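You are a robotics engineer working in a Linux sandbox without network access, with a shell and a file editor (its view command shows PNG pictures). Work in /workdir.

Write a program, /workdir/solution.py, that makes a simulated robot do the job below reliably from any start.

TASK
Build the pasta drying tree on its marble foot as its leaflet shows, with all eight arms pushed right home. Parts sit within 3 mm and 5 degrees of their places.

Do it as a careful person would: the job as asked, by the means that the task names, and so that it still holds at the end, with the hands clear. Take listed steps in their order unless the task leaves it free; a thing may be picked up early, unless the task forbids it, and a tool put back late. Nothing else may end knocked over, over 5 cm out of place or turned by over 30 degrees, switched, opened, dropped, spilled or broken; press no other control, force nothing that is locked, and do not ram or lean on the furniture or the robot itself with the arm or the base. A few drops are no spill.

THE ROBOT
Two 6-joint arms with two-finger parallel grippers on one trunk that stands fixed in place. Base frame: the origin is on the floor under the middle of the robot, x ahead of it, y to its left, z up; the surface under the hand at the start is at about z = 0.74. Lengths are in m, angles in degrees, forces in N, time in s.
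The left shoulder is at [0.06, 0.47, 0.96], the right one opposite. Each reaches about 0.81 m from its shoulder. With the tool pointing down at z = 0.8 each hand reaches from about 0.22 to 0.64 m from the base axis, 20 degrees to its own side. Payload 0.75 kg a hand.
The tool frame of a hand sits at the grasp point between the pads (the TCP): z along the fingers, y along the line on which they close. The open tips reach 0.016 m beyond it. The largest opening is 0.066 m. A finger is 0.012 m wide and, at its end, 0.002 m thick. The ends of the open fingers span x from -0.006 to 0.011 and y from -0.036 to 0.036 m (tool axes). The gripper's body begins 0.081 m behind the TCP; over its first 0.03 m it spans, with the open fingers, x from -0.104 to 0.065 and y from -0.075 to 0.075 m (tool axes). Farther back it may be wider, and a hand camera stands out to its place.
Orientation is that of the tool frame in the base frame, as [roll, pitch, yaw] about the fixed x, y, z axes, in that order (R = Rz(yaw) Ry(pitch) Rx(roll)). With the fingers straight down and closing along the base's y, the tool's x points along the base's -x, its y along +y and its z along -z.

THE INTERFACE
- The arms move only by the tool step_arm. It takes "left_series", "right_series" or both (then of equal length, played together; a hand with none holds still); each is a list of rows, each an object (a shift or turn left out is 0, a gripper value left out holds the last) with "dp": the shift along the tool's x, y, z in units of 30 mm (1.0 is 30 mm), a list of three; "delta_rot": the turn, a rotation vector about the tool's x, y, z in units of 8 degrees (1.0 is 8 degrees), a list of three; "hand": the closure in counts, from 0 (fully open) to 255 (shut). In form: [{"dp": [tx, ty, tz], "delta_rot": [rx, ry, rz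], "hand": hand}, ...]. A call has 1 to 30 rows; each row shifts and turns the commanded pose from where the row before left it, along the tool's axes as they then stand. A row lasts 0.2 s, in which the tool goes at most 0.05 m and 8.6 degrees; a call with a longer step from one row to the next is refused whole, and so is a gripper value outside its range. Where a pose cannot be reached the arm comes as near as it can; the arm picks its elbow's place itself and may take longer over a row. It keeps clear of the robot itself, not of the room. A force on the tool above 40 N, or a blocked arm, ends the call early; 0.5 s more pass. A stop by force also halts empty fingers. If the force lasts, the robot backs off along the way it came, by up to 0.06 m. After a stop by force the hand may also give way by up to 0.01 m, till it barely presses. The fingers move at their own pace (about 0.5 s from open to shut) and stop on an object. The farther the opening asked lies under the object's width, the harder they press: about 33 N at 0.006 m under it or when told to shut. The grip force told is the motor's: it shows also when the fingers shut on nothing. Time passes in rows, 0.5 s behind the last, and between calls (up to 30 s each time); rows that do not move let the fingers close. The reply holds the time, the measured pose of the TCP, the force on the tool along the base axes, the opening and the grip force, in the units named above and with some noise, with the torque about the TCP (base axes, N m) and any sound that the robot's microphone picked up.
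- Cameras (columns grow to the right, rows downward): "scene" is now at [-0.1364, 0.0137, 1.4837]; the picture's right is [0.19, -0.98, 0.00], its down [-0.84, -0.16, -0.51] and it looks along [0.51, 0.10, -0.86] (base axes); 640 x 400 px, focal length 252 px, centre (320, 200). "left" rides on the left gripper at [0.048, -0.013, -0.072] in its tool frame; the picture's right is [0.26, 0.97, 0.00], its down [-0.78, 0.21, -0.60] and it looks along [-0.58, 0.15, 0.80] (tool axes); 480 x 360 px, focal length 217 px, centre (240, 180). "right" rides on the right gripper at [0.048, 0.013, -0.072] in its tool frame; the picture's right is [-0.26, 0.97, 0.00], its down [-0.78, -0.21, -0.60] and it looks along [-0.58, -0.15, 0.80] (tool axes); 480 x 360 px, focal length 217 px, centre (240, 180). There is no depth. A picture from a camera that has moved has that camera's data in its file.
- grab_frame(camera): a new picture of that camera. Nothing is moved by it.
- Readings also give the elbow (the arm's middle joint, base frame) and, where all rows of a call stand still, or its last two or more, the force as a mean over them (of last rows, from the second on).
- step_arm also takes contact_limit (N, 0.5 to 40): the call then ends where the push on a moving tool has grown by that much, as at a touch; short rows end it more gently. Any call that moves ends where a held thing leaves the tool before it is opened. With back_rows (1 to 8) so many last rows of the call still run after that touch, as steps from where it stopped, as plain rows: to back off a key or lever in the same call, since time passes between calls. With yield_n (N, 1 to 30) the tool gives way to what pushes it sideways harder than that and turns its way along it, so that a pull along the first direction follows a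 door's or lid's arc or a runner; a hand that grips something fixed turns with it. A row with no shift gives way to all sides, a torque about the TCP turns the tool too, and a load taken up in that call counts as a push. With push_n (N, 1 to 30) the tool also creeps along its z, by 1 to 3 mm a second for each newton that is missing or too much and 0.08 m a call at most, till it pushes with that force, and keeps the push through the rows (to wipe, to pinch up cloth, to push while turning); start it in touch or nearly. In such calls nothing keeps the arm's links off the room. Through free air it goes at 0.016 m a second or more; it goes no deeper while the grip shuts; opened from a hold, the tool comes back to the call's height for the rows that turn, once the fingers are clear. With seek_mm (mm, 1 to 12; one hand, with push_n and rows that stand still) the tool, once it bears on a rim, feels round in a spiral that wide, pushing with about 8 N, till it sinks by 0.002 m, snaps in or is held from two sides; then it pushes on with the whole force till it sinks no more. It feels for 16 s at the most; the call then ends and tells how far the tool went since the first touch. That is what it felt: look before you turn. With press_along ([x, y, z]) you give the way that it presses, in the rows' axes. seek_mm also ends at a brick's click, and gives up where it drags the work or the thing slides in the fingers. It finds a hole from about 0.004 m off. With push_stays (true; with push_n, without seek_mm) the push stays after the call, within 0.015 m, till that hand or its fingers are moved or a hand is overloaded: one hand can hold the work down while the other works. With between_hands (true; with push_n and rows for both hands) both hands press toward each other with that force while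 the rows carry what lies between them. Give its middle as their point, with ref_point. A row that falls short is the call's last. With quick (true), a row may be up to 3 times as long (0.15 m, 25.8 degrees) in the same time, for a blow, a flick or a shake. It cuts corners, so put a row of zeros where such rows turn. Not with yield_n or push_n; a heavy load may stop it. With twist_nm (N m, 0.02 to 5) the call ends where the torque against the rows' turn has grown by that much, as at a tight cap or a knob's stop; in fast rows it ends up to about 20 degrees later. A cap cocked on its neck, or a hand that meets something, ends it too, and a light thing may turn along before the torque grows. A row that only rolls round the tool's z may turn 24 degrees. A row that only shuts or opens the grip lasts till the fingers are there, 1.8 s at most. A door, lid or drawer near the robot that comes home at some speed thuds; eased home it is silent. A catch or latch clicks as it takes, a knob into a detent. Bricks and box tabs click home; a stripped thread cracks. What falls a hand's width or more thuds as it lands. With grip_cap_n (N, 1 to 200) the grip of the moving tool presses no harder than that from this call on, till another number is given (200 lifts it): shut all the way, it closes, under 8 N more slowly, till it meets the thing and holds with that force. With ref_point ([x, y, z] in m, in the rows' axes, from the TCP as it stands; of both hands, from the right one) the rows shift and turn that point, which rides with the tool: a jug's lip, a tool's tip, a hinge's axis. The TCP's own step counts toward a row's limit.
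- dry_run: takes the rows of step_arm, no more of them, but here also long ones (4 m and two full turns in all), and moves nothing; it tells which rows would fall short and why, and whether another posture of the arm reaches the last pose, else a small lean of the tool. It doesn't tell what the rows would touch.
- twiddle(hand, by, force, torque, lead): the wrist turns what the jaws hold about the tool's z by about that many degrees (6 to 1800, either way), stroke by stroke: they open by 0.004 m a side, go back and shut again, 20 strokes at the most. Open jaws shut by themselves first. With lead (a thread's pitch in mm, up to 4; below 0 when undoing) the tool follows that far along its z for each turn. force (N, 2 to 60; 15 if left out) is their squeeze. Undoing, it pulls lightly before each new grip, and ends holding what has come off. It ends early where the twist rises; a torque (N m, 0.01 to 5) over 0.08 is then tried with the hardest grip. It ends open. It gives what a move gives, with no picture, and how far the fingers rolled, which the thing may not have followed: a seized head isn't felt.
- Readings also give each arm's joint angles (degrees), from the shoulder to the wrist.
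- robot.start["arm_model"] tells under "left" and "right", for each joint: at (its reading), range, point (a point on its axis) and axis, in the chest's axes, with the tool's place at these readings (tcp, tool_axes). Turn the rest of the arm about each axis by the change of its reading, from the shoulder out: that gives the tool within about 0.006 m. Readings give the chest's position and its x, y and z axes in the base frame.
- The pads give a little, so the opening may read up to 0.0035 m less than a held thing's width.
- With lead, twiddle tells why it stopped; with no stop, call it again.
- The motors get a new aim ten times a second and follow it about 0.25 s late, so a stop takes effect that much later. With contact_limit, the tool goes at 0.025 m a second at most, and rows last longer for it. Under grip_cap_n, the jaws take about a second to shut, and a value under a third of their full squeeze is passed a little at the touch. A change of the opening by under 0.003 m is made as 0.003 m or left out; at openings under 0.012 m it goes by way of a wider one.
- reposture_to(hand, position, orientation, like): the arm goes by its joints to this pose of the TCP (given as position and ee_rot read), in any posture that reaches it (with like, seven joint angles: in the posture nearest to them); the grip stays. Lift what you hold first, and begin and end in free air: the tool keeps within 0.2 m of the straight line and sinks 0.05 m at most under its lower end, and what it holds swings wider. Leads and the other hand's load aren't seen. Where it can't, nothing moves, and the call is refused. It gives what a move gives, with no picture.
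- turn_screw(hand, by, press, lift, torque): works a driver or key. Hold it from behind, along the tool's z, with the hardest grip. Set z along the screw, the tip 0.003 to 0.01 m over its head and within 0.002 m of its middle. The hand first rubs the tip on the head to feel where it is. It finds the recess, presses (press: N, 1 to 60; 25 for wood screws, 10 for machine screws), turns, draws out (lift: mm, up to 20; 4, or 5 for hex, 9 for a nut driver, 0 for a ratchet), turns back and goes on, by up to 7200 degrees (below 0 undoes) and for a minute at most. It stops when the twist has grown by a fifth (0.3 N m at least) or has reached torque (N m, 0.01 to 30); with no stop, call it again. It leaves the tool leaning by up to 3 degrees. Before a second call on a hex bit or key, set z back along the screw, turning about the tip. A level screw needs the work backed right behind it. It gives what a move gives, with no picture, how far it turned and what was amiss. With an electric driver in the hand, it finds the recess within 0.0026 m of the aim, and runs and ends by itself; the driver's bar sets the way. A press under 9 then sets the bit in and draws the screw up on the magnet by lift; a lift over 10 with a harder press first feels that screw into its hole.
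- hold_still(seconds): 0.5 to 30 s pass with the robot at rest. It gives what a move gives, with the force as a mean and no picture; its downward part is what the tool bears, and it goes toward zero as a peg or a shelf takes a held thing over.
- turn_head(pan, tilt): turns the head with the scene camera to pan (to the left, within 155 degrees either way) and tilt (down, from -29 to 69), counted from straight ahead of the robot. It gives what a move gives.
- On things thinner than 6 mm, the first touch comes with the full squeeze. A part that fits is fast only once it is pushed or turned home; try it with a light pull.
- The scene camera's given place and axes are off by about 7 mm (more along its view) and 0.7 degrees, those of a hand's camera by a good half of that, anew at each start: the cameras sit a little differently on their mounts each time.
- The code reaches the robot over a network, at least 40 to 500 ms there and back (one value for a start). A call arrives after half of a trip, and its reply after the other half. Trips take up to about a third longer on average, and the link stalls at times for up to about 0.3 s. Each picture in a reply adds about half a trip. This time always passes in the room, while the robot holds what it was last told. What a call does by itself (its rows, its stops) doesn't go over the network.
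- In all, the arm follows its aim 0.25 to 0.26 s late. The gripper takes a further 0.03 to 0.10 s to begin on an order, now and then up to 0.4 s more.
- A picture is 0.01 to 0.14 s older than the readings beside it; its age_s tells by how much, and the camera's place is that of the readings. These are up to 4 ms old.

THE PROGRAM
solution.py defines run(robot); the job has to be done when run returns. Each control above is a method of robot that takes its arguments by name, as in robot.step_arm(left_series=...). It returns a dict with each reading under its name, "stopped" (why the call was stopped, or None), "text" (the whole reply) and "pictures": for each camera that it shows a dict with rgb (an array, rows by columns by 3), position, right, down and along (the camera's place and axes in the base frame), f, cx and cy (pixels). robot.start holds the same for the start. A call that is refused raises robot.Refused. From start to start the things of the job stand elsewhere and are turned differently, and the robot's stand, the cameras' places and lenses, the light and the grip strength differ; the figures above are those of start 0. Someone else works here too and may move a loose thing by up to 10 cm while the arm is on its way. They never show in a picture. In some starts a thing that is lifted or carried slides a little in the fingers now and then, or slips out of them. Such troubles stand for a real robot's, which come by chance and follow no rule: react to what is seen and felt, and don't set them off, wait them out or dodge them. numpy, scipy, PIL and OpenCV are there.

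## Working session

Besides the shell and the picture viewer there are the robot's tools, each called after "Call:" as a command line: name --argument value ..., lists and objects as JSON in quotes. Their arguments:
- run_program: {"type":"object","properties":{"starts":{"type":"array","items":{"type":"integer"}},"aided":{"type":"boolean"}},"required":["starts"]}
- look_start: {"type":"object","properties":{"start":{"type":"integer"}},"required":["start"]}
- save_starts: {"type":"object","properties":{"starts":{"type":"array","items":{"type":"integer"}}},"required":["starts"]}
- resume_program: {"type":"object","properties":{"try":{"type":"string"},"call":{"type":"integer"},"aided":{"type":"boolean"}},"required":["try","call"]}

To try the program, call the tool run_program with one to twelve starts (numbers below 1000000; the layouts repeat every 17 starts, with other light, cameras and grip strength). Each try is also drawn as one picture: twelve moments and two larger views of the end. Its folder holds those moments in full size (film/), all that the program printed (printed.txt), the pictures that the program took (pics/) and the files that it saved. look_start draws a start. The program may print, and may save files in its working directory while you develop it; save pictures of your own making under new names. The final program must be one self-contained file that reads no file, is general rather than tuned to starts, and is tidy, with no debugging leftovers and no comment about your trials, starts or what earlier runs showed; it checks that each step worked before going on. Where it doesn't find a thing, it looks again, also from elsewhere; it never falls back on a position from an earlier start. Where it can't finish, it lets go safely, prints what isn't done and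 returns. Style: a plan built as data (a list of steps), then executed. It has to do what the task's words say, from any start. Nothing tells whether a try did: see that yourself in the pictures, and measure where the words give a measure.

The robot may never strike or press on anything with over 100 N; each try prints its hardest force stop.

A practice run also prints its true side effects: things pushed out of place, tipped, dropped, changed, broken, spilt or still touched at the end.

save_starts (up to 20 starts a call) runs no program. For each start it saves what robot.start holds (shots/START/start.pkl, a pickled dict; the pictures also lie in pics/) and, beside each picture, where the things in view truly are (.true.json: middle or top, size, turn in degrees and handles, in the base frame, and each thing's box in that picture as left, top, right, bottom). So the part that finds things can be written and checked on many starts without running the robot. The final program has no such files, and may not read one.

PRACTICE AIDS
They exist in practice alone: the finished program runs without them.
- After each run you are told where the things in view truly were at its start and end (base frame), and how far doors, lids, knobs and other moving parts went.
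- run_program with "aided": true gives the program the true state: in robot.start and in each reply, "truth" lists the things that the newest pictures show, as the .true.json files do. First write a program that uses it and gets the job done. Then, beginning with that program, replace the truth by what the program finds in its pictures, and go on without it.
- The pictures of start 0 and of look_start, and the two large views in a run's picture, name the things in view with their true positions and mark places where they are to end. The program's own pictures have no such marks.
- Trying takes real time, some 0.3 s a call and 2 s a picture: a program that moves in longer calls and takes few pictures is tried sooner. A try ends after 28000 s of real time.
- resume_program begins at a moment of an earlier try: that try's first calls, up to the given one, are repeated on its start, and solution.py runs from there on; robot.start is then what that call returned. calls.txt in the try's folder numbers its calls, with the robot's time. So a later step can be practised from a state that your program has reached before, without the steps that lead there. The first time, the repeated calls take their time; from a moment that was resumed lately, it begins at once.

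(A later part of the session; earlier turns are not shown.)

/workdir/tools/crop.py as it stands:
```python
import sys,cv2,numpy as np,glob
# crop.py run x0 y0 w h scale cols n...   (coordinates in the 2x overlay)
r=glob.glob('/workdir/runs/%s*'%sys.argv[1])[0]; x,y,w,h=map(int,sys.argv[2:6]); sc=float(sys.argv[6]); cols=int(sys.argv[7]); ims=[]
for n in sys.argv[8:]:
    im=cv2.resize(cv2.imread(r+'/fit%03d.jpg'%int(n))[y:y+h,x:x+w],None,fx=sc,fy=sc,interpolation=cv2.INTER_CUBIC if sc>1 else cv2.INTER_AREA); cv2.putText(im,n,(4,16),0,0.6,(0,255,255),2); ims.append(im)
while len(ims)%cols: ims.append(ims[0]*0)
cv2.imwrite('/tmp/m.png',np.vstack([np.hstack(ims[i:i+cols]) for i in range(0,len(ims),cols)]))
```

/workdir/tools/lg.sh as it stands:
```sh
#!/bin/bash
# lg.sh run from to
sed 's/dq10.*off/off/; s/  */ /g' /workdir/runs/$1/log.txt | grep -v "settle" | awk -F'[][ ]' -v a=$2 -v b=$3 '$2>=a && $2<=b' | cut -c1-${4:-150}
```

Call:
run_program --starts '[51,52,53,54,55,56,57,58,59,61,63,65]' --aided true

```text
start 51: the program ran to its end; ended at 377 s after 181 calls; force stops 0; side effects: none; picture: runs/026_start51/film.png
truly, at the start (base frame, m): marble foot middle [0.434, 0.022, 0.76], turned -101.0 degrees; tall column middle [0.329, 0.437, 0.812], turned -178.0 degrees; dark hub middle [0.468, 0.426, 0.765], turned -21.0 degrees; short spacer middle [0.449, 0.294, 0.767], turned -170.0 degrees; teal hub middle [0.396, 0.191, 0.765], turned -13.0 degrees; ball finial middle [0.563, 0.343, 0.766], turned -154.0 degrees; drying arm middle [0.291, -0.246, 0.761], turned 180.0 degrees; drying arm middle [0.325, -0.239, 0.761], turned 180.0 degrees; drying arm middle [0.36, -0.232, 0.761], turned 180.0 degrees; drying arm middle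 [0.394, -0.226, 0.761], turned 180.0 degrees; drying arm middle [0.429, -0.219, 0.761], turned 180.0 degrees; drying arm middle [0.463, -0.212, 0.761], turned 180.0 degrees; drying arm middle [0.497, -0.206, 0.761], turned 180.0 degrees; drying arm middle [0.532, -0.199, 0.761], turned 180.0 degrees; arm rest middle [0.411, -0.222, 0.75], turned -79.0 degrees; leaflet middle [0.699, -0.17, 0.873], turned -90.0 degrees
truly, at the end (base frame, m): marble foot middle [0.434, 0.022, 0.76], turned -101.0 degrees; tall column middle [0.344, 0.363, 0.813], turned -177.0 degrees; dark hub middle [0.457, 0.391, 0.765], turned -25.0 degrees; short spacer middle [0.441, 0.24, 0.767], turned 164.0 degrees; teal hub middle [0.396, 0.191, 0.765], turned -13.0 degrees; ball finial middle [0.536, 0.298, 0.766], turned -151.0 degrees; drying arm middle [0.294, -0.246, 0.761], turned -81.0 degrees; drying arm middle [0.328, -0.239, 0.761], turned -81.0 degrees; drying arm middle [0.372, -0.108, 0.756], turned 22.0 degrees; drying arm middle [0.435, -0.16, 0.766], turned 158.0 degrees; drying arm middle [0.413, -0.139, 0.756], turned 103.0 degrees; drying arm middle [0.466, -0.212, 0.761], turned -168.0 degrees; drying arm middle [0.466, -0.16, 0.766], turned -178.0 degrees; drying arm middle [0.534, -0.198, 0.761], turned -81.0 degrees; arm rest middle [0.414, -0.222, 0.75], turned -79.0 degrees; leaflet middle [0.699, -0.17, 0.873], turned -90.0 degrees
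[82] teal hub the teal hub is turned another way

start 52: the program ran to its end; ended at 397 s after 176 calls; force stops 1, the hardest at 40 N; side effects: pt hub teal on the floor; pt finial on the floor; picture: runs/026_start52/film.png
truly, at the start (base frame, m): marble foot middle [0.497, -0.041, 0.76], turned -116.0 degrees; tall column middle [0.452, 0.168, 0.812], turned 16.0 degrees; dark hub middle [0.373, 0.223, 0.765], turned 135.0 degrees; short spacer middle [0.511, 0.271, 0.767], turned -82.0 degrees; teal hub middle [0.346, -0.082, 0.765], turned 19.0 degrees; ball finial middle [0.452, 0.345, 0.766], turned 19.0 degrees; drying arm middle [0.364, -0.307, 0.761], turned 0.0 degrees; drying arm middle [0.398, -0.302, 0.761], turned 0.0 degrees; drying arm middle [0.433, -0.297, 0.761], turned 0.0 degrees; drying arm middle [0.468, -0.291, 0.761], turned 0.0 degrees; drying arm middle [0.502, -0.286, 0.761], turned 0.0 degrees; drying arm middle [0.537, -0.281, 0.761], turned 0.0 degrees; drying arm middle [0.571, -0.276, 0.761], turned 0.0 degrees; drying arm middle [0.606, -0.271, 0.761], turned 0.0 degrees; arm rest middle [0.485, -0.289, 0.75], turned -82.0 degrees; leaflet middle [0.749, -0.22, 0.873], turned -90.0 degrees
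truly, at the end (base frame, m): marble foot middle [0.497, -0.041, 0.76], turned -116.0 degrees; tall column middle [0.377, 0.025, 0.757], turned 177.0 degrees; dark hub middle [0.381, 0.209, 0.765], turned 128.0 degrees; short spacer middle [0.384, 0.375, 0.767], turned -50.0 degrees; drying arm middle [0.362, -0.307, 0.761], turned -88.0 degrees; drying arm middle [0.396, -0.302, 0.761], turned -88.0 degrees; drying arm middle [0.431, -0.297, 0.761], turned -88.0 degrees; drying arm middle [0.543, -0.242, 0.768], turned 31.0 degrees; drying arm middle [0.495, -0.27, 0.763], turned 8.0 degrees; drying arm middle [0.535, -0.282, 0.761], turned -171.0 degrees; drying arm middle [0.562, -0.23, 0.762], turned -10.0 degrees; drying arm middle [0.604, -0.271, 0.761], turned -88.0 degrees; arm rest middle [0.483, -0.289, 0.75], turned -82.0 degrees; leaflet middle [0.749, -0.22, 0.873], turned -90.0 degrees; purple pot middle [0.93, -0.25, 0.767], turned 90.0 degrees
[176] arm 4 the right arm was stopped

start 53: the program ran to its end; ended at 346 s after 164 calls; force stops 0; side effects: none; picture: runs/026_start53/film.png
truly, at the start (base frame, m): marble foot middle [0.437, 0.084, 0.76], turned -116.0 degrees; tall column middle [0.584, 0.178, 0.812], turned -52.0 degrees; dark hub middle [0.422, 0.32, 0.765], turned 42.0 degrees; short spacer middle [0.498, 0.39, 0.767], turned -93.0 degrees; teal hub middle [0.546, 0.29, 0.765], turned 43.0 degrees; ball finial middle [0.4, 0.226, 0.766], turned 70.0 degrees; drying arm middle [0.352, -0.114, 0.761], turned 0.0 degrees; drying arm middle [0.386, -0.124, 0.761], turned 0.0 degrees; drying arm middle [0.419, -0.133, 0.761], turned 0.0 degrees; drying arm middle [0.453, -0.143, 0.761], turned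 0.0 degrees; drying arm middle [0.487, -0.152, 0.761], turned 0.0 degrees; drying arm middle [0.521, -0.161, 0.761], turned 0.0 degrees; drying arm middle [0.554, -0.171, 0.761], turned 0.0 degrees; drying arm middle [0.588, -0.18, 0.761], turned 0.0 degrees; arm rest middle [0.47, -0.147, 0.75], turned -106.0 degrees; leaflet middle [0.768, -0.129, 0.873], turned -91.0 degrees
truly, at the end (base frame, m): marble foot middle [0.437, 0.084, 0.76], turned -116.0 degrees; tall column middle [0.465, 0.054, 0.783], turned -28.0 degrees; dark hub middle [0.419, 0.378, 0.765], turned 43.0 degrees; short spacer middle [0.484, 0.332, 0.767], turned -89.0 degrees; teal hub middle [0.614, 0.25, 0.765], turned 37.0 degrees; ball finial middle [0.503, 0.284, 0.758], turned 61.0 degrees; drying arm middle [0.354, -0.105, 0.759], turned 123.0 degrees; drying arm middle [0.385, -0.124, 0.761], turned -16.0 degrees; drying arm middle [0.399, -0.027, 0.755], turned 45.0 degrees; drying arm middle [0.494, -0.086, 0.762], turned 160.0 degrees; drying arm middle [0.486, -0.152, 0.761], turned -116.0 degrees; drying arm middle [0.52, -0.161, 0.761], turned -116.0 degrees; drying arm middle [0.554, -0.171, 0.761], turned -116.0 degrees; drying arm middle [0.587, -0.18, 0.761], turned -116.0 degrees; arm rest middle [0.469, -0.147, 0.75], turned -106.0 degrees; leaflet middle [0.768, -0.129, 0.873], turned -91.0 degrees
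[43] dark hub the dark hub is turned another way

start 54: the program ran to its end; ended at 349 s after 178 calls; force stops 0; side effects: none; picture: runs/026_start54/film.png
truly, at the start (base frame, m): marble foot middle [0.411, 0.025, 0.76], turned -116.0 degrees; tall column middle [0.372, 0.262, 0.812], turned -9.0 degrees; dark hub middle [0.263, 0.369, 0.765], turned 145.0 degrees; short spacer middle [0.33, 0.177, 0.767], turned 122.0 degrees; teal hub middle [0.461, 0.332, 0.765], turned 152.0 degrees; ball finial middle [0.22, 0.211, 0.766], turned 97.0 degrees; drying arm middle [0.237, -0.288, 0.761], turned 0.0 degrees; drying arm middle [0.27, -0.275, 0.761], turned 0.0 degrees; drying arm middle [0.302, -0.263, 0.761], turned 0.0 degrees; drying arm middle [0.335, -0.25, 0.761], turned 0.0 degrees; drying arm middle [0.368, -0.238, 0.761], turned 0.0 degrees; drying arm middle [0.4, -0.225, 0.761], turned 0.0 degrees; drying arm middle [0.433, -0.213, 0.761], turned 0.0 degrees; drying arm middle [0.466, -0.2, 0.761], turned 0.0 degrees; arm rest middle [0.351, -0.244, 0.75], turned -69.0 degrees; leaflet middle [0.638, -0.175, 0.873], turned -92.0 degrees
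truly, at the end (base frame, m): marble foot middle [0.411, 0.025, 0.76], turned -116.0 degrees; tall column middle [0.4, 0.334, 0.757], turned -27.0 degrees; dark hub middle [0.263, 0.369, 0.765], turned 145.0 degrees; short spacer middle [0.42, 0.216, 0.757], turned -92.0 degrees; teal hub middle [0.463, 0.302, 0.768], turned 90.0 degrees; ball finial middle [0.222, 0.208, 0.766], turned 69.0 degrees; drying arm middle [0.24, -0.286, 0.761], turned -78.0 degrees; drying arm middle [0.281, -0.142, 0.745], turned -15.0 degrees; drying arm middle [0.339, -0.249, 0.761], turned 19.0 degrees; drying arm middle [0.331, -0.194, 0.765], turned -162.0 degrees; drying arm middle [0.351, -0.152, 0.759], turned -131.0 degrees; drying arm middle [0.436, -0.212, 0.761], turned -78.0 degrees; drying arm middle [0.469, -0.199, 0.761], turned -78.0 degrees; arm rest middle [0.355, -0.243, 0.75], turned -69.0 degrees; leaflet middle [0.638, -0.175, 0.873], turned -92.0 degrees
[99] dark hub the dark hub is turned another way

start 55: the program ran to its end; ended at 367 s after 171 calls; force stops 0; side effects: none; picture: runs/026_start55/film.png
truly, at the start (base frame, m): marble foot middle [0.485, -0.086, 0.76], turned -107.0 degrees; tall column middle [0.397, 0.189, 0.812], turned 42.0 degrees; dark hub middle [0.495, 0.241, 0.765], turned -64.0 degrees; short spacer middle [0.434, 0.36, 0.767], turned 117.0 degrees; teal hub middle [0.438, 0.073, 0.765], turned 178.0 degrees; ball finial middle [0.336, 0.049, 0.766], turned 24.0 degrees; drying arm middle [0.359, -0.309, 0.761], turned 0.0 degrees; drying arm middle [0.394, -0.309, 0.761], turned 0.0 degrees; drying arm middle [0.429, -0.308, 0.761], turned 0.0 degrees; drying arm middle [0.464, -0.307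, 0.761], turned 0.0 degrees; drying arm middle [0.499, -0.306, 0.761], turned 0.0 degrees; drying arm middle [0.534, -0.305, 0.761], turned 0.0 degrees; drying arm middle [0.569, -0.305, 0.761], turned 0.0 degrees; drying arm middle [0.604, -0.304, 0.761], turned 0.0 degrees; arm rest middle [0.481, -0.307, 0.75], turned -89.0 degrees; leaflet middle [0.749, -0.22, 0.873], turned -90.0 degrees
truly, at the end (base frame, m): marble foot middle [0.485, -0.086, 0.76], turned -107.0 degrees; tall column middle [0.402, 0.164, 0.812], turned 10.0 degrees; dark hub middle [0.467, 0.155, 0.765], turned -66.0 degrees; short spacer middle [0.434, 0.36, 0.767], turned 117.0 degrees; teal hub middle [0.434, 0.085, 0.765], turned 146.0 degrees; ball finial middle [0.337, 0.109, 0.758], turned 18.0 degrees; drying arm middle [0.328, -0.287, 0.753], turned -171.0 degrees; drying arm middle [0.394, -0.308, 0.761], turned -97.0 degrees; drying arm middle [0.43, -0.308, 0.761], turned -98.0 degrees; drying arm middle [0.464, -0.307, 0.761], turned -98.0 degrees; drying arm middle [0.5, -0.318, 0.761], turned -179.0 degrees; drying arm middle [0.533, -0.272, 0.762], turned 91.0 degrees; drying arm middle [0.57, -0.305, 0.761], turned -98.0 degrees; drying arm middle [0.581, -0.27, 0.765], turned 91.0 degrees; arm rest middle [0.482, -0.306, 0.75], turned -89.0 degrees; leaflet middle [0.749, -0.22, 0.873], turned -90.0 degrees
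[50] spacer the teal hub slipped in the left hand

start 56: the program ran to its end; ended at 298 s after 148 calls; force stops 0; side effects: none; picture: runs/026_start56/film.png
truly, at the start (base frame, m): marble foot middle [0.421, -0.003, 0.76], turned 179.0 degrees; tall column middle [0.567, -0.003, 0.812], turned -67.0 degrees; dark hub middle [0.427, 0.343, 0.765], turned -118.0 degrees; short spacer middle [0.302, 0.192, 0.767], turned 3.0 degrees; teal hub middle [0.452, 0.211, 0.765], turned -26.0 degrees; ball finial middle [0.297, 0.299, 0.766], turned 116.0 degrees; drying arm middle [0.301, -0.182, 0.761], turned 0.0 degrees; drying arm middle [0.336, -0.183, 0.761], turned 0.0 degrees; drying arm middle [0.371, -0.185, 0.761], turned 0.0 degrees; drying arm middle [0.406, -0.187, 0.761], turned 0.0 degrees; drying arm middle [0.441, -0.189, 0.761], turned 0.0 degrees; drying arm middle [0.476, -0.191, 0.761], turned 0.0 degrees; drying arm middle [0.511, -0.192, 0.761], turned 0.0 degrees; drying arm middle [0.546, -0.194, 0.761], turned 0.0 degrees; arm rest middle [0.424, -0.188, 0.75], turned -93.0 degrees; leaflet middle [0.715, -0.225, 0.873], turned -89.0 degrees
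truly, at the end (base frame, m): marble foot middle [0.421, -0.003, 0.76], turned 179.0 degrees; tall column middle [0.567, -0.003, 0.812], turned -67.0 degrees; dark hub middle [0.426, 0.331, 0.765], turned -112.0 degrees; short spacer middle [0.348, 0.118, 0.767], turned 41.0 degrees; teal hub middle [0.426, 0.162, 0.765], turned -32.0 degrees; ball finial middle [0.316, 0.247, 0.766], turned 122.0 degrees; drying arm middle [0.303, -0.182, 0.761], turned -88.0 degrees; drying arm middle [0.337, -0.184, 0.761], turned -88.0 degrees; drying arm middle [0.372, -0.185, 0.761], turned -88.0 degrees; drying arm middle [0.407, -0.187, 0.761], turned -88.0 degrees; drying arm middle [0.419, -0.127, 0.767], turned 85.0 degrees; drying arm middle [0.474, -0.178, 0.766], turned -20.0 degrees; drying arm middle [0.512, -0.192, 0.761], turned -88.0 degrees; drying arm middle [0.547, -0.194, 0.761], turned -89.0 degrees; arm rest middle [0.425, -0.188, 0.75], turned -93.0 degrees; leaflet middle [0.715, -0.225, 0.873], turned -89.0 degrees

start 57: the program ran to its end; ended at 426 s after 195 calls; force stops 1, the hardest at 40 N; side effects: none; picture: runs/026_start57/film.png
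truly, at the start (base frame, m): marble foot middle [0.385, 0.021, 0.76], turned -90.0 degrees; tall column middle [0.459, 0.196, 0.812], turned -146.0 degrees; dark hub middle [0.533, -0.007, 0.765], turned 165.0 degrees; short spacer middle [0.436, 0.314, 0.767], turned 58.0 degrees; teal hub middle [0.53, 0.115, 0.765], turned -104.0 degrees; ball finial middle [0.543, 0.317, 0.766], turned 117.0 degrees; drying arm middle [0.284, -0.232, 0.761], turned 0.0 degrees; drying arm middle [0.319, -0.234, 0.761], turned 0.0 degrees; drying arm middle [0.354, -0.235, 0.761], turned 0.0 degrees; drying arm middle [0.389, -0.237, 0.761], turned 0.0 degrees; drying arm middle [0.424, -0.238, 0.761], turned 0.0 degrees; drying arm middle [0.459, -0.24, 0.761], turned 0.0 degrees; drying arm middle [0.494, -0.241, 0.761], turned 0.0 degrees; drying arm middle [0.529, -0.243, 0.761], turned 0.0 degrees; arm rest middle [0.406, -0.238, 0.75], turned -92.0 degrees; leaflet middle [0.694, -0.177, 0.873], turned -89.0 degrees
truly, at the end (base frame, m): marble foot middle [0.435, 0.148, 0.748], turned 145.0 degrees; tall column middle [0.554, 0.203, 0.757], turned 86.0 degrees; dark hub middle [0.562, 0.015, 0.765], turned 10.0 degrees; short spacer middle [0.436, 0.314, 0.767], turned 58.0 degrees; teal hub middle [0.532, 0.098, 0.768], turned 29.0 degrees; ball finial middle [0.528, 0.289, 0.766], turned 141.0 degrees; drying arm middle [0.303, -0.174, 0.764], turned -11.0 degrees; drying arm middle [0.318, -0.234, 0.761], turned -91.0 degrees; drying arm middle [0.353, -0.235, 0.761], turned -91.0 degrees; drying arm middle [0.388, -0.237, 0.761], turned -91.0 degrees; drying arm middle [0.425, -0.18, 0.76], turned 2.0 degrees; drying arm middle [0.447, -0.178, 0.763], turned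 165.0 degrees; drying arm middle [0.478, -0.182, 0.764], turned -39.0 degrees; drying arm middle [0.528, -0.243, 0.761], turned -91.0 degrees; arm rest middle [0.406, -0.238, 0.75], turned -93.0 degrees; leaflet middle [0.694, -0.177, 0.873], turned -89.0 degrees
[93] spacer the left arm was stopped

start 58: the program ran to its end; ended at 386 s after 197 calls; force stops 0; side effects: none; picture: runs/026_start58/film.png
truly, at the start (base frame, m): marble foot middle [0.32, -0.057, 0.76], turned -83.0 degrees; tall column middle [0.38, 0.242, 0.812], turned -6.0 degrees; dark hub middle [0.276, 0.326, 0.765], turned 88.0 degrees; short spacer middle [0.498, 0.088, 0.767], turned 150.0 degrees; teal hub middle [0.331, 0.13, 0.765], turned 128.0 degrees; ball finial middle [0.238, 0.121, 0.766], turned -81.0 degrees; drying arm middle [0.248, -0.308, 0.761], turned 0.0 degrees; drying arm middle [0.283, -0.31, 0.761], turned 0.0 degrees; drying arm middle [0.318, -0.313, 0.761], turned 0.0 degrees; drying arm middle [0.353, -0.316, 0.761], turned 0.0 degrees; drying arm middle [0.388, -0.319, 0.761], turned 0.0 degrees; drying arm middle [0.423, -0.321, 0.761], turned 0.0 degrees; drying arm middle [0.458, -0.324, 0.761], turned 0.0 degrees; drying arm middle [0.493, -0.327, 0.761], turned 0.0 degrees; arm rest middle [0.37, -0.317, 0.75], turned -94.0 degrees; leaflet middle [0.654, -0.278, 0.873], turned -90.0 degrees
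truly, at the end (base frame, m): marble foot middle [0.32, -0.057, 0.76], turned -83.0 degrees; tall column middle [0.371, 0.196, 0.812], turned -12.0 degrees; dark hub middle [0.292, 0.239, 0.765], turned 32.0 degrees; short spacer middle [0.479, 0.058, 0.767], turned 174.0 degrees; teal hub middle [0.334, 0.129, 0.765], turned 141.0 degrees; ball finial middle [0.24, 0.067, 0.758], turned 156.0 degrees; drying arm middle [0.248, -0.308, 0.761], turned -94.0 degrees; drying arm middle [0.282, -0.31, 0.761], turned -4.0 degrees; drying arm middle [0.317, -0.255, 0.761], turned -142.0 degrees; drying arm middle [0.353, -0.316, 0.761], turned -6.0 degrees; drying arm middle [0.399, -0.223, 0.755], turned -27.0 degrees; drying arm middle [0.423, -0.223, 0.762], turned 25.0 degrees; drying arm middle [0.458, -0.324, 0.761], turned -176.0 degrees; drying arm middle [0.492, -0.298, 0.762], turned -17.0 degrees; leaflet middle [0.654, -0.278, 0.873], turned -90.0 degrees; arm rest middle [0.37, -0.317, 0.75], turned -95.0 degrees

start 59: the program ran to its end; ended at 366 s after 174 calls; force stops 0; side effects: pt hub teal on the floor; picture: runs/026_start59/film.png
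truly, at the start (base frame, m): marble foot middle [0.385, -0.126, 0.76], turned -154.0 degrees; tall column middle [0.524, 0.3, 0.812], turned -17.0 degrees; dark hub middle [0.325, 0.267, 0.765], turned 166.0 degrees; short spacer middle [0.514, 0.115, 0.767], turned -25.0 degrees; teal hub middle [0.515, 0.028, 0.765], turned 176.0 degrees; ball finial middle [0.509, 0.225, 0.766], turned -60.0 degrees; drying arm middle [0.318, -0.359, 0.761], turned 0.0 degrees; drying arm middle [0.353, -0.36, 0.761], turned 0.0 degrees; drying arm middle [0.388, -0.361, 0.761], turned 0.0 degrees; drying arm middle [0.423, -0.361, 0.761], turned 0.0 degrees; drying arm middle [0.458, -0.362, 0.761], turned 0.0 degrees; drying arm middle [0.493, -0.363, 0.761], turned 0.0 degrees; drying arm middle [0.528, -0.363, 0.761], turned 0.0 degrees; drying arm middle [0.563, -0.364, 0.761], turned 0.0 degrees; arm rest middle [0.44, -0.362, 0.75], turned -91.0 degrees; leaflet middle [0.701, 0.16, 0.873], turned 90.0 degrees
truly, at the end (base frame, m): marble foot middle [0.385, -0.126, 0.76], turned -154.0 degrees; tall column middle [0.504, 0.264, 0.812], turned 0.0 degrees; dark hub middle [0.325, 0.267, 0.765], turned 166.0 degrees; short spacer middle [0.511, 0.113, 0.767], turned -12.0 degrees; ball finial middle [0.476, 0.166, 0.766], turned -72.0 degrees; drying arm middle [0.319, -0.359, 0.761], turned -88.0 degrees; drying arm middle [0.352, -0.253, 0.768], turned 76.0 degrees; drying arm middle [0.389, -0.36, 0.761], turned -88.0 degrees; drying arm middle [0.424, -0.361, 0.761], turned -88.0 degrees; drying arm middle [0.444, -0.3, 0.763], turned -148.0 degrees; drying arm middle [0.494, -0.364, 0.761], turned -88.0 degrees; drying arm middle [0.452, -0.28, 0.757],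 turned 10.0 degrees; drying arm middle [0.566, -0.317, 0.761], turned 176.0 degrees; arm rest middle [0.442, -0.361, 0.75], turned -91.0 degrees; leaflet middle [0.699, -0.27, 0.873], turned -90.0 degrees; purple pot middle [0.88, -0.3, 0.767], turned 90.0 degrees
[21] dark hub the dark hub is turned another way

start 61: the program ran to its end; ended at 320 s after 151 calls; force stops 0; side effects: none; picture: runs/026_start61/film.png
truly, at the start (base frame, m): marble foot middle [0.592, 0.084, 0.76], turned 7.0 degrees; tall column middle [0.539, 0.215, 0.812], turned -3.0 degrees; dark hub middle [0.43, 0.099, 0.765], turned -98.0 degrees; short spacer middle [0.591, 0.31, 0.767], turned -44.0 degrees; teal hub middle [0.686, 0.382, 0.765], turned 150.0 degrees; ball finial middle [0.488, 0.406, 0.766], turned 172.0 degrees; drying arm middle [0.457, -0.254, 0.761], turned 0.0 degrees; drying arm middle [0.491, -0.262, 0.761], turned 0.0 degrees; drying arm middle [0.525, -0.269, 0.761], turned 0.0 degrees; drying arm middle [0.559, -0.276, 0.761], turned 0.0 degrees; drying arm middle [0.594, -0.283, 0.761], turned 0.0 degrees; drying arm middle [0.628, -0.29, 0.761], turned 0.0 degrees; drying arm middle [0.662, -0.297, 0.761], turned 0.0 degrees; drying arm middle [0.696, -0.304, 0.761], turned 0.0 degrees; arm rest middle [0.577, -0.279, 0.75], turned -102.0 degrees
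truly, at the end (base frame, m): marble foot middle [0.592, 0.084, 0.76], turned 7.0 degrees; tall column middle [0.505, 0.132, 0.813], turned -1.0 degrees; dark hub middle [0.413, 0.107, 0.765], turned -105.0 degrees; short spacer middle [0.595, 0.293, 0.767], turned -75.0 degrees; teal hub middle [0.543, 0.415, 0.768], turned 48.0 degrees; ball finial middle [0.459, 0.406, 0.766], turned 175.0 degrees; drying arm middle [0.472, -0.226, 0.763], turned -16.0 degrees; drying arm middle [0.492, -0.249, 0.761], turned 168.0 degrees; drying arm middle [0.524, -0.269, 0.761], turned -112.0 degrees; drying arm middle [0.559, -0.276, 0.761], turned -112.0 degrees; drying arm middle [0.593, -0.283, 0.761], turned -112.0 degrees; drying arm middle [0.627, -0.29, 0.761], turned -112.0 degrees; drying arm middle [0.662, -0.297, 0.761], turned -112.0 degrees; drying arm middle [0.696, -0.304, 0.761], turned -112.0 degrees; arm rest middle [0.576, -0.279, 0.75], turned -102.0 degrees; leaflet middle [0.851, -0.179, 0.873], turned -89.0 degrees

start 63: the program ran to its end; ended at 465 s after 228 calls; force stops 0; side effects: none; picture: runs/026_start63/film.png
truly, at the start (base frame, m): marble foot middle [0.461, -0.118, 0.76], turned -67.0 degrees; tall column middle [0.403, 0.245, 0.812], turned 57.0 degrees; dark hub middle [0.336, 0.034, 0.765], turned -96.0 degrees; short spacer middle [0.313, 0.148, 0.767], turned 9.0 degrees; teal hub middle [0.31, -0.142, 0.765], turned -15.0 degrees; ball finial middle [0.452, 0.103, 0.766], turned -171.0 degrees; drying arm middle [0.282, -0.427, 0.761], turned 0.0 degrees; drying arm middle [0.314, -0.414, 0.761], turned 0.0 degrees; drying arm middle [0.346, -0.4, 0.761], turned 0.0 degrees; drying arm middle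 [0.379, -0.387, 0.761], turned 0.0 degrees; drying arm middle [0.411, -0.373, 0.761], turned 0.0 degrees; drying arm middle [0.443, -0.36, 0.761], turned 0.0 degrees; drying arm middle [0.476, -0.347, 0.761], turned 0.0 degrees; drying arm middle [0.508, -0.333, 0.761], turned 0.0 degrees; arm rest middle [0.395, -0.38, 0.75], turned -68.0 degrees
truly, at the end (base frame, m): marble foot middle [0.461, -0.118, 0.76], turned -67.0 degrees; tall column middle [0.307, 0.22, 0.757], turned 60.0 degrees; dark hub middle [0.352, 0.051, 0.765], turned -108.0 degrees; short spacer middle [0.316, 0.102, 0.767], turned -1.0 degrees; teal hub middle [0.323, -0.062, 0.765], turned -12.0 degrees; ball finial middle [0.411, 0.046, 0.766], turned 178.0 degrees; drying arm middle [0.282, -0.427, 0.761], turned -64.0 degrees; drying arm middle [0.315, -0.413, 0.761], turned -157.0 degrees; drying arm middle [0.347, -0.4, 0.761], turned -64.0 degrees; drying arm middle [0.306, -0.364, 0.766], turned -154.0 degrees; drying arm middle [0.389, -0.318, 0.759], turned 112.0 degrees; drying arm middle [0.446, -0.312, 0.766], turned -149.0 degrees; drying arm middle [0.477, -0.347, 0.761], turned 17.0 degrees; drying arm middle [0.469, -0.271, 0.761], turned -127.0 degrees; arm rest middle [0.396, -0.38, 0.75], turned -68.0 degrees; leaflet middle [0.716, -0.326, 0.873], turned -89.0 degrees

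start 65: the program crashed; ended at 97 s after 41 calls; force stops 0; side effects: none; picture: runs/026_start65/film.png
truly, at the start (base frame, m): marble foot middle [0.543, 0.048, 0.76], turned -77.0 degrees; tall column middle [0.46, 0.29, 0.812], turned -79.0 degrees; dark hub middle [0.576, 0.351, 0.765], turned 170.0 degrees; short spacer middle [0.594, 0.256, 0.767], turned -32.0 degrees; teal hub middle [0.478, 0.194, 0.765], turned 51.0 degrees; ball finial middle [0.371, 0.295, 0.766], turned 179.0 degrees; drying arm middle [0.392, -0.176, 0.761], turned 0.0 degrees; drying arm middle [0.424, -0.19, 0.761], turned 0.0 degrees; drying arm middle [0.456, -0.204, 0.761], turned 0.0 degrees; drying arm middle [0.488, -0.218, 0.761], turned 0.0 degrees; drying arm middle [0.52, -0.232, 0.761], turned 0.0 degrees; drying arm middle [0.552, -0.246, 0.761], turned 0.0 degrees; drying arm middle [0.584, -0.26, 0.761], turned 0.0 degrees; drying arm middle [0.616, -0.274, 0.761], turned 0.0 degrees; arm rest middle [0.504, -0.225, 0.75], turned -114.0 degrees
truly, at the end (base frame, m): marble foot middle [0.543, 0.048, 0.76], turned -77.0 degrees; tall column middle [0.46, 0.29, 0.812], turned -79.0 degrees; dark hub middle [0.576, 0.351, 0.765], turned 170.0 degrees; short spacer middle [0.594, 0.256, 0.767], turned -32.0 degrees; teal hub middle [0.478, 0.194, 0.765], turned 51.0 degrees; ball finial middle [0.371, 0.295, 0.766], turned 179.0 degrees; drying arm middle [0.392, -0.176, 0.761], turned 0.0 degrees; drying arm middle [0.424, -0.19, 0.761], turned 0.0 degrees; drying arm middle [0.456, -0.204, 0.761], turned 0.0 degrees; drying arm middle [0.488, -0.218, 0.761], turned 0.0 degrees; drying arm middle [0.52, -0.232, 0.761], turned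 0.0 degrees; drying arm middle [0.552, -0.246, 0.761], turned 0.0 degrees; drying arm middle [0.584, -0.26, 0.761], turned 0.0 degrees; drying arm middle [0.616, -0.274, 0.761], turned 0.0 degrees; arm rest middle [0.504, -0.225, 0.75], turned -114.0 degrees; leaflet middle [0.799, -0.17, 0.873], turned -90.0 degrees
Traceback (most recent call last):
  File "solution.py", line 2075, in run
    robot=Proxy(robot); b=D.cell=Builder(robot); b.survey()
                                                 ~~~~~~~~^^
  File "solution.py", line 1602, in survey
    self.seek(part, view)
    ~~~~~~~~~^^^^^^^^^^^^
  File "solution.py", line 1326, in seek
    raise Trouble(f"the {part.name} is not to be found")
sol.Trouble: the column is not to be found
```

```bash
cd /workdir; tools/lg.sh 026_start65 0 41 | grep -v "arm [0-9]"; echo; tools/lg.sh 026_start57 70 100 | cut -c1-200
```

```text
[2 2s] pic 1 left
[2 2s] calibrate left False [ 48. -13. -72.5]
[4 3s] pic 2 left
[4 3s] calibrate left False [ 48. -13. -72.5]
[6 4s] pic 3 left
[6 4s] calibrate left False [ 48. -13. -72.5]
[9 7s] pic 4 right
[9 7s] calibrate right True [ 46.4 14.5 -70.2]
[12 10s] pic 5 scene
[14 15s] pic 6 left
[14 15s] ident foot OK 0.81/124 [542.6 53.9 740. ]
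[14 15s] ident spacer OK 0.94/196 [586.4 259.7 740. ]
[14 15s] ident teal hub NO 0.90/69 [473.2 195.6 739.8]
[14 15s] ident teal hub NO 0.90/69 [473.2 195.6 739.8]
[14 15s] ident teal hub NO 0.90/69 [473.2 195.6 739.9]
[16 19s] pic 7 left
[16 19s] track spacer OK 0.84/186 [ 5.3 -0.2 1.4 0.2 -0.3 -0.2]
[16 19s] ident column NO 0.79/150 [457.6 290.8 739. ]
[16 19s] ident column NO 0.66/213 [509.8 486.2 774.5]
[16 19s] ident dark hub OK 0.82/232 [573.4 353.9 740. ]
[16 19s] ident finial OK 0.85/91 [368.5 297.9 740. ]
[18 25s] pic 8 left
[18 25s] track dark hub OK 0.92/225 [ 0.6 -1.3 -0.7 -0. 0.2 -0.1]
[18 25s] track spacer OK 0.77/166 0.80/166 [ 0.3 -0.2 0.3 -0.1 -0.1 -0.1]
[18 25s] track finial OK 0.90/58 [-0.4 0.1 0.6 -0. 0.1 0.1]
[18 25s] ident teal hub OK 0.91/228 [476.3 197.2 740. ]
[20 33s] pic 9 left
[20 33s] track foot NO 0.52/125 0.50/125 [539.9 52.1 740. ]
[20 33s] track dark hub OK 0.81/165 [ 0.2 1.2 -0.1 0.2 0. 0. ]
[20 33s] track spacer OK 0.85/179 [ 0.3 -0. 0.2 0. -0.1 0.2]
[20 33s] track teal hub OK 0.84/226 [ 0. -0.1 0.2 0. 0.1 0.1]
[20 33s] track finial OK 0.79/99 0.77/99 [ 0.4 0.2 -0.3 -0. 0. -0. ]
[22 39s] pic 10 left
[22 39s] track dark hub OK 0.87/258 [-0.6 -1. -0.7 -0. 0.1 -0.1]
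[22 39s] track spacer OK 0.83/150 [ 0.2 0.1 -0.1 0. -0. 0.1]
[22 39s] track finial OK 0.95/99 [-0.2 -0.7 0.4 -0.1 0. 0.2]
[22 39s] ident column NO 0.63/226 [345.4 487.5 753.2]
[22 39s] ident column NO 0.62/242 [341.7 492.3 745.2]
[22 39s] ident column NO 0.75/204 [324.5 486.5 754.4]
[24 45s] pic 11 left
[24 45s] track dark hub OK 0.77/184 0.77/184 [-0.4 0.7 -0. -0. 0.1 0. ]
[24 45s] track spacer OK 0.81/153 [ 0.3 0. 0.3 -0.1 -0.1 0.1]
[26 52s] pic 12 left
[26 52s] track foot NO 0.46/123 0.56/123 [540.7 51.7 740. ]
[26 52s] track dark hub OK 0.77/252 0.77/252 [ 0.7 1.5 0.8 0.2 0.1 -0. ]
[26 52s] track spacer OK 0.62/119 0.71/115 [-0.4 -1.1 0.1 0. -0. 2.1]
[26 52s] track teal hub OK 0.80/196 [-0.3 0. 0.2 0. 0. -0.1]
[26 52s] track finial OK 0.91/81 [-0.1 -0.2 -0.1 0.1 -0. 0.1]
[28 56s] pic 13 left
[28 56s] track dark hub OK 0.94/236 [ 0.4 -0.4 -0.2 0.1 0.1 -0. ]
[28 56s] track spacer OK 0.80/184 0.83/184 [ 0.7 0.5 -0.4 0. -0.2 -0.9]
[28 56s] ident column NO 0.64/284 [699.7 502.5 753.5]
[30 62s] pic 14 left
[30 62s] track dark hub OK 0.77/241 0.78/241 [ 1.6 2.3 3.3 0.5 -0.3 -0. ]
[30 62s] track teal hub OK 0.84/260 [-0. -0.4 0.1 -0. -0.1 -0. ]
[30 62s] track finial OK 0.95/85 [ 0.3 0.4 0.2 0.1 0.1 -0. ]
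[30 62s] ident column NO 0.79/207 [310.7 -1.4 730.7]
[32 69s] pic 15 left
[32 69s] track spacer OK 0.86/95 [-1. -1.3 0. -0.2 0.1 -0.4]
[35 78s] pic 16 right
[35 78s] track spacer OK 0.99/134 [-11.3 17.6 12.1 1.2 -1. 1.8]
[35 78s] ident foot OK 0.91/127 [542.2 48.7 740. ]
[37 86s] pic 17 right
[39 91s] pic 18 right
[39 91s] ident column NO 0.79/286 [ 558.4 -329.3 753.7]
[39 91s] ident column NO 0.78/316 [ 559.2 -330. 752.3]
[41 97s] pic 19 right

[71 164s] TEXT step_arm ['heard: thud']
[71 164s] DROPPED finial 0 [541.1 271.8 863.5]
[75 172s] pic 23 left
[75 172s] CASE [23, "finial", {"name": "ball finial", "centre": [0.528, 0.289, 0.766], "size": [0.036, 0.036, 0.053], "yaw": 141.0, "tilt": 0, "foot_t
[77 176s] pic 24 left
[77 176s] CASE [24, "finial", {"name": "ball finial", "centre": [0.528, 0.289, 0.766], "size": [0.036, 0.036, 0.053], "yaw": 141.0, "tilt": 0, "foot_t
[79 182s] pic 25 left
[79 182s] CASE [25, "finial", {"name": "ball finial", "centre": [0.528, 0.289, 0.766], "size": [0.036, 0.036, 0.053], "yaw": 141.0, "tilt": 0, "foot_t
[82 192s] pic 26 left
[82 192s] track spacer OK 0.97/151 [ 2.1 -0.5 1.2 -0.1 -0.5 0.2]
[87 200s] pic 27 left
[87 200s] track spacer OK 0.96/150 [-0.1 0.7 -0.3 0.1 0.1 -0. ]
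[92 211s] TEXT step_arm ['stopped in row 6 (left hand): the force on the tool passed its limit at 40 N (the readings are from after the stop); the com
[93 212s] ## spacer the left arm was stopped
[96 222s] pic 28 left
[96 222s] track teal hub OK 0.39/254 0.84/259 [11.1 -7.8 0.7 -0.1 -0.1 -4.8]
[99 227s] pic 29 left
[99 227s] track teal hub OK 0.81/255 [ 0.3 -0.1 0.2 0. -0. 0. ]
```

View /workdir/runs/026_start57/film.png

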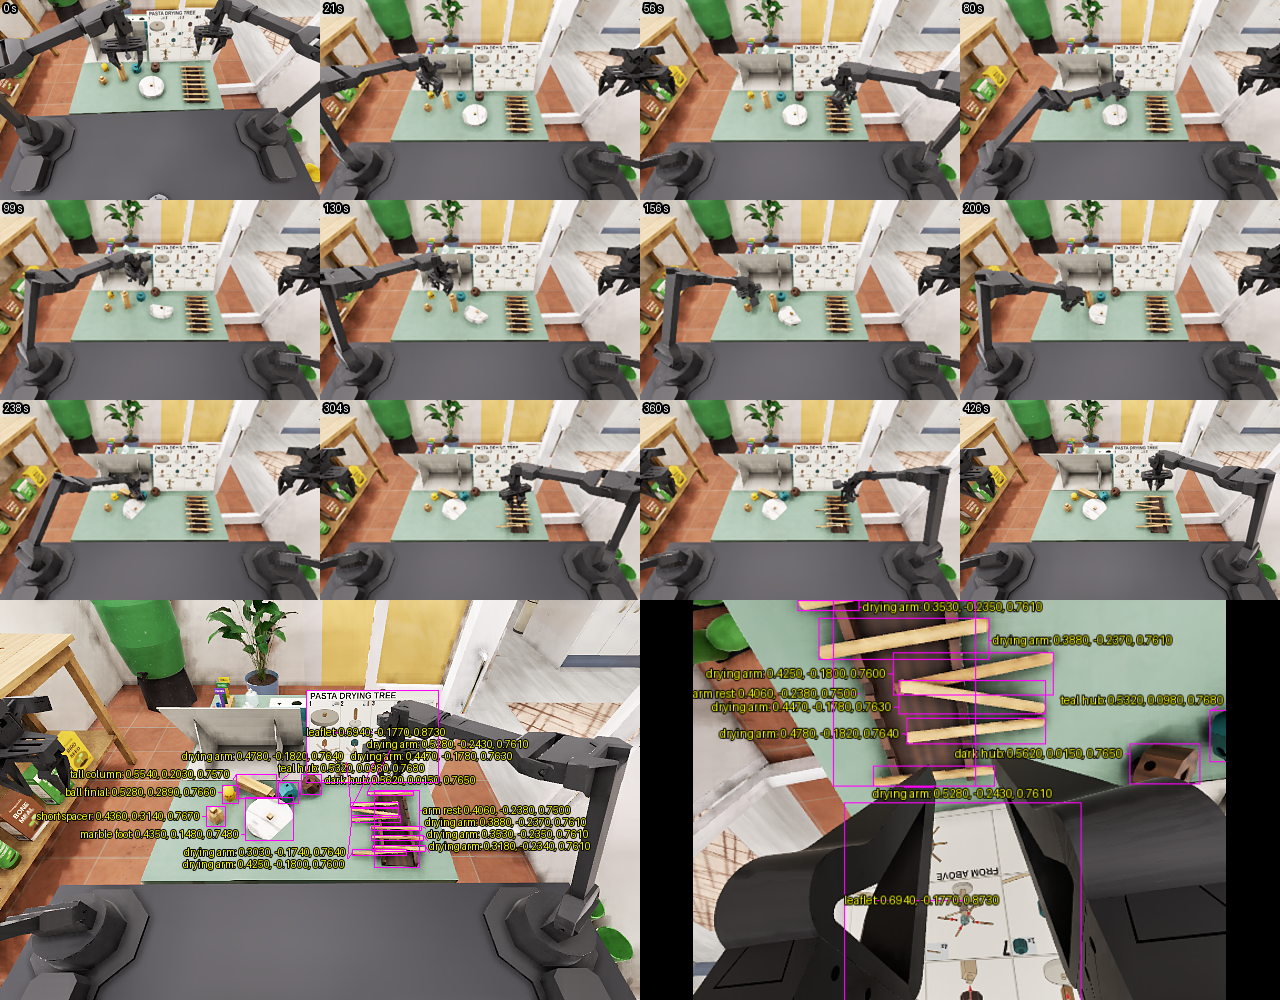

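```bash
cd /workdir; tools/lg.sh 026_start57 30 50 | cut -c1-170; python tools/crop.py 026_start65 0 0 960 720 0.55 3 1 2 4 6 7 9; grep -H "calibrate.*False" runs/02*/log.txt
```

```text
[30 77s] GRASPED left dark hub w 55.4 tilt 35 [ 1.9 0. 1.1 0. 0.3 -0. ] q [-53. 62. 50. 35. 42. -52.]
[33 84s] DROPPED dark hub 0 [479.7 -32.6 817.2]
[36 90s] pic 13 left
[36 90s] CASE [13, "dark hub", {"name": "dark hub", "centre": [0.562, 0.015, 0.765], "size": [0.056, 0.056, 0.051], "yaw": 10.0, "tilt": 145, "foot_to
[38 94s] pic 14 left
[38 94s] CASE [14, "dark hub", {"name": "dark hub", "centre": [0.562, 0.015, 0.765], "size": [0.056, 0.056, 0.051], "yaw": 10.0, "tilt": 145, "foot_to
[40 99s] pic 15 left
[40 99s] CASE [15, "dark hub", {"name": "dark hub", "centre": [0.562, 0.015, 0.765], "size": [0.056, 0.056, 0.051], "yaw": 10.0, "tilt": 145, "foot_to
[42 106s] pic 16 left
[42 106s] track column OK 0.95/215 [ 0.3 0.1 0.3 -0. -0.1 -0.2]
[44 109s] pic 17 left
[44 109s] track column OK 0.98/208 [ 0.1 0. 0.3 -0. 0. -0. ]
[47 115s] GRASPED left column w 33.2 tilt 35 [-0.1 -0. -2. -0. 0.2 0. ] q [ -50. 36. 94. 49. 54. -109.]
[50 122s] DROPPED column 0 [450.6 141.3 806.5]
runs/026_start65/log.txt:[2 2s]   calibrate left False [ 48.  -13.  -72.5]
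runs/026_start65/log.txt:[4 3s]   calibrate left False [ 48.  -13.  -72.5]
runs/026_start65/log.txt:[6 4s]   calibrate left False [ 48.  -13.  -72.5]
```

View /tmp/m.png

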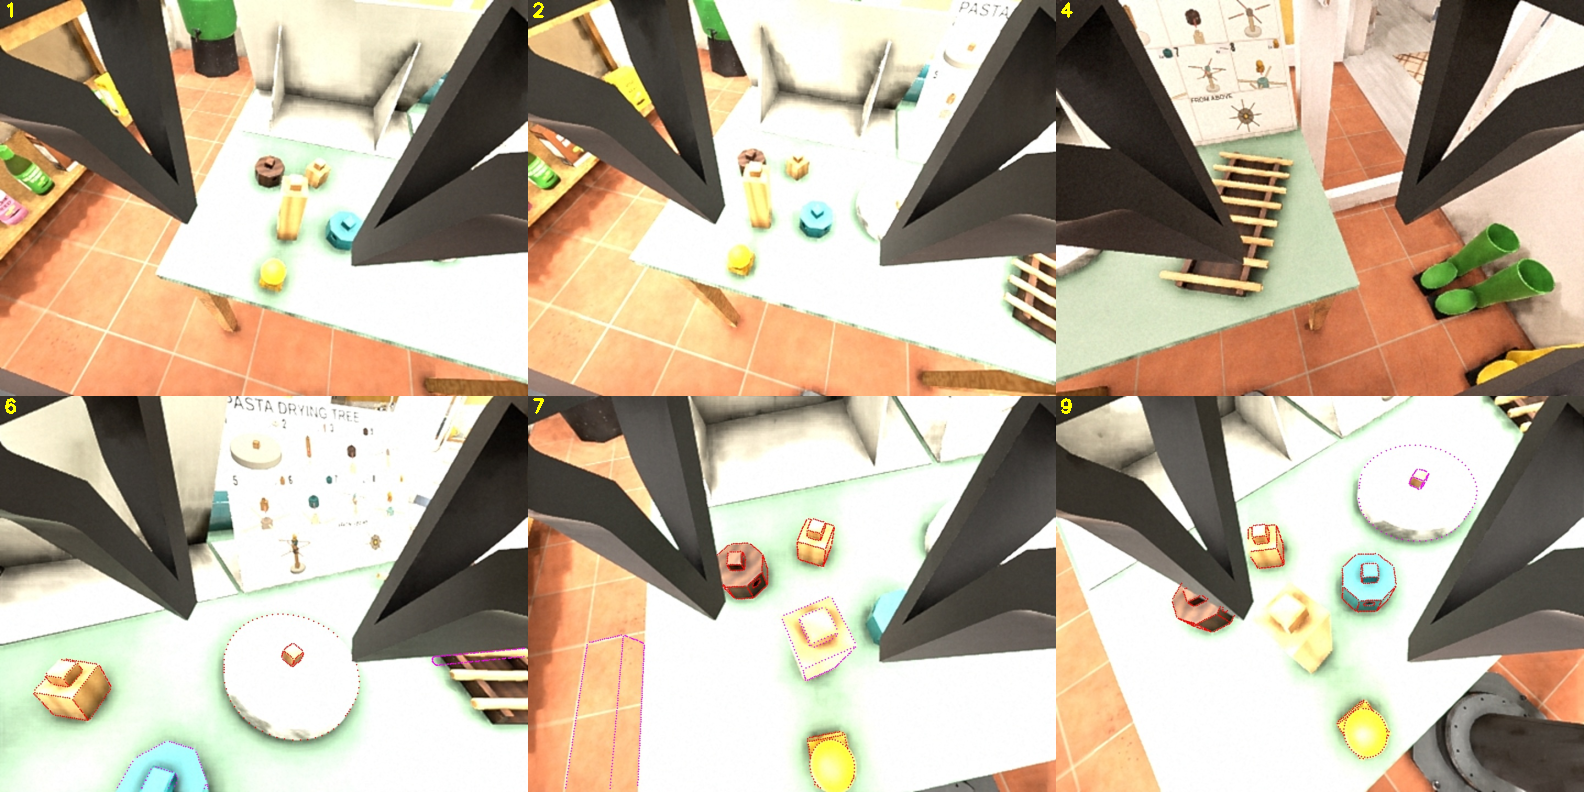

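Call:
save_starts --starts '[65,100,101,102,103,104,105,106,107,108,109,110,111,112,113,114,115,116,117,118]'

```text
shots/65: start.pkl, pics/000_scene.true.json, pics/000_right.true.json, pics/000_left.true.json
shots/100: start.pkl, pics/000_scene.true.json, pics/000_right.true.json, pics/000_left.true.json
shots/101: start.pkl, pics/000_scene.true.json, pics/000_right.true.json, pics/000_left.true.json
shots/102: start.pkl, pics/000_scene.true.json, pics/000_right.true.json, pics/000_left.true.json
shots/103: start.pkl, pics/000_scene.true.json, pics/000_right.true.json, pics/000_left.true.json
shots/104: start.pkl, pics/000_scene.true.json, pics/000_right.true.json, pics/000_left.true.json
shots/105: start.pkl, pics/000_scene.true.json, pics/000_right.true.json, pics/000_left.true.json
shots/106: start.pkl, pics/000_scene.true.json, pics/000_right.true.json, pics/000_left.true.json
shots/107: start.pkl, pics/000_scene.true.json, pics/000_right.true.json, pics/000_left.true.json
shots/108: start.pkl, pics/000_scene.true.json, pics/000_right.true.json, pics/000_left.true.json
shots/109: start.pkl, pics/000_scene.true.json, pics/000_right.true.json, pics/000_left.true.json
shots/110: start.pkl, pics/000_scene.true.json, pics/000_right.true.json, pics/000_left.true.json
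shots/111: start.pkl, pics/000_scene.true.json, pics/000_right.true.json, pics/000_left.true.json
shots/112: start.pkl, pics/000_scene.true.json, pics/000_right.true.json, pics/000_left.true.json
shots/113: start.pkl, pics/000_scene.true.json, pics/000_right.true.json, pics/000_left.true.json
shots/114: start.pkl, pics/000_scene.true.json, pics/000_right.true.json, pics/000_left.true.json
shots/115: start.pkl, pics/000_scene.true.json, pics/000_right.true.json, pics/000_left.true.json
shots/116: start.pkl, pics/000_scene.true.json, pics/000_right.true.json, pics/000_left.true.json
shots/117: start.pkl, pics/000_scene.true.json, pics/000_right.true.json, pics/000_left.true.json
shots/118: start.pkl, pics/000_scene.true.json, pics/000_right.true.json, pics/000_left.true.json
```

```bash
cd /workdir; ls dev; cat dev/data.py
```

```text
__pycache__
bench_load.py
common.py
data.py
dbg.py
dims.py
drops.py
drv.py
e1.py
e10.py
e2.py
e3.py
e4.py
e5.py
e6.py
e7.py
e8.py
e9.py
fake.py
kin.py
load.py
models.py
src_024
vis.py
import pickle,json,glob
def layout(s):
    th={}
    for f in glob.glob(f'/workdir/shots/{s}/pics/*.true.json'):
        for t in json.load(open(f))['things']: th[(t['name'],tuple(t['centre']))]=t
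    return list(th.values())
def pictures():
    for s in range(17):
        d=pickle.load(open(f'/workdir/shots/{s}/start.pkl','rb'))
        for c in('scene','left','right'): yield s,c,d['pictures'][c]
    for f in sorted(glob.glob('/workdir/runs/00[45]*/log.pkl')):
        s=int(f.split('start')[1].split('/')[0])
        for e in pickle.load(open(f,'rb')):
            if 'pic' in e: yield s,e['cam'],e['pic']
```

Call:
save_starts --starts '[119,120,121,122,123,124,125,126,127,128,129,130,131,132,133,134,135,136,137,138]'

```text
shots/119: start.pkl, pics/000_scene.true.json, pics/000_right.true.json, pics/000_left.true.json
shots/120: start.pkl, pics/000_scene.true.json, pics/000_right.true.json, pics/000_left.true.json
shots/121: start.pkl, pics/000_scene.true.json, pics/000_right.true.json, pics/000_left.true.json
shots/122: start.pkl, pics/000_scene.true.json, pics/000_right.true.json, pics/000_left.true.json
shots/123: start.pkl, pics/000_scene.true.json, pics/000_right.true.json, pics/000_left.true.json
shots/124: start.pkl, pics/000_scene.true.json, pics/000_right.true.json, pics/000_left.true.json
shots/125: start.pkl, pics/000_scene.true.json, pics/000_right.true.json, pics/000_left.true.json
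shots/126: start.pkl, pics/000_scene.true.json, pics/000_right.true.json, pics/000_left.true.json
shots/127: start.pkl, pics/000_scene.true.json, pics/000_right.true.json, pics/000_left.true.json
shots/128: start.pkl, pics/000_scene.true.json, pics/000_right.true.json, pics/000_left.true.json
shots/129: start.pkl, pics/000_scene.true.json, pics/000_right.true.json, pics/000_left.true.json
shots/130: start.pkl, pics/000_scene.true.json, pics/000_right.true.json, pics/000_left.true.json
shots/131: start.pkl, pics/000_scene.true.json, pics/000_right.true.json, pics/000_left.true.json
shots/132: start.pkl, pics/000_scene.true.json, pics/000_right.true.json, pics/000_left.true.json
shots/133: start.pkl, pics/000_scene.true.json, pics/000_right.true.json, pics/000_left.true.json
shots/134: start.pkl, pics/000_scene.true.json, pics/000_right.true.json, pics/000_left.true.json
shots/135: start.pkl, pics/000_scene.true.json, pics/000_right.true.json, pics/000_left.true.json
shots/136: start.pkl, pics/000_scene.true.json, pics/000_right.true.json, pics/000_left.true.json
shots/137: start.pkl, pics/000_scene.true.json, pics/000_right.true.json, pics/000_left.true.json
shots/138: start.pkl, pics/000_scene.true.json, pics/000_right.true.json, pics/000_left.true.json
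```

Call:
save_starts --starts '[139,140,141,142,143,144,145,146,147,148,149,150,151,152,153,154,155,156,157,158]'

```text
shots/139: start.pkl, pics/000_scene.true.json, pics/000_right.true.json, pics/000_left.true.json
shots/140: start.pkl, pics/000_scene.true.json, pics/000_right.true.json, pics/000_left.true.json
shots/141: start.pkl, pics/000_scene.true.json, pics/000_right.true.json, pics/000_left.true.json
shots/142: start.pkl, pics/000_scene.true.json, pics/000_right.true.json, pics/000_left.true.json
shots/143: start.pkl, pics/000_scene.true.json, pics/000_right.true.json, pics/000_left.true.json
shots/144: start.pkl, pics/000_scene.true.json, pics/000_right.true.json, pics/000_left.true.json
shots/145: start.pkl, pics/000_scene.true.json, pics/000_right.true.json, pics/000_left.true.json
shots/146: start.pkl, pics/000_scene.true.json, pics/000_right.true.json, pics/000_left.true.json
shots/147: start.pkl, pics/000_scene.true.json, pics/000_right.true.json, pics/000_left.true.json
shots/148: start.pkl, pics/000_scene.true.json, pics/000_right.true.json, pics/000_left.true.json
shots/149: start.pkl, pics/000_scene.true.json, pics/000_right.true.json, pics/000_left.true.json
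shots/150: start.pkl, pics/000_scene.true.json, pics/000_right.true.json, pics/000_left.true.json
shots/151: start.pkl, pics/000_scene.true.json, pics/000_right.true.json, pics/000_left.true.json
shots/152: start.pkl, pics/000_scene.true.json, pics/000_right.true.json, pics/000_left.true.json
shots/153: start.pkl, pics/000_scene.true.json, pics/000_right.true.json, pics/000_left.true.json
shots/154: start.pkl, pics/000_scene.true.json, pics/000_right.true.json, pics/000_left.true.json
shots/155: start.pkl, pics/000_scene.true.json, pics/000_right.true.json, pics/000_left.true.json
shots/156: start.pkl, pics/000_scene.true.json, pics/000_right.true.json, pics/000_left.true.json
shots/157: start.pkl, pics/000_scene.true.json, pics/000_right.true.json, pics/000_left.true.json
shots/158: start.pkl, pics/000_scene.true.json, pics/000_right.true.json, pics/000_left.true.json
```

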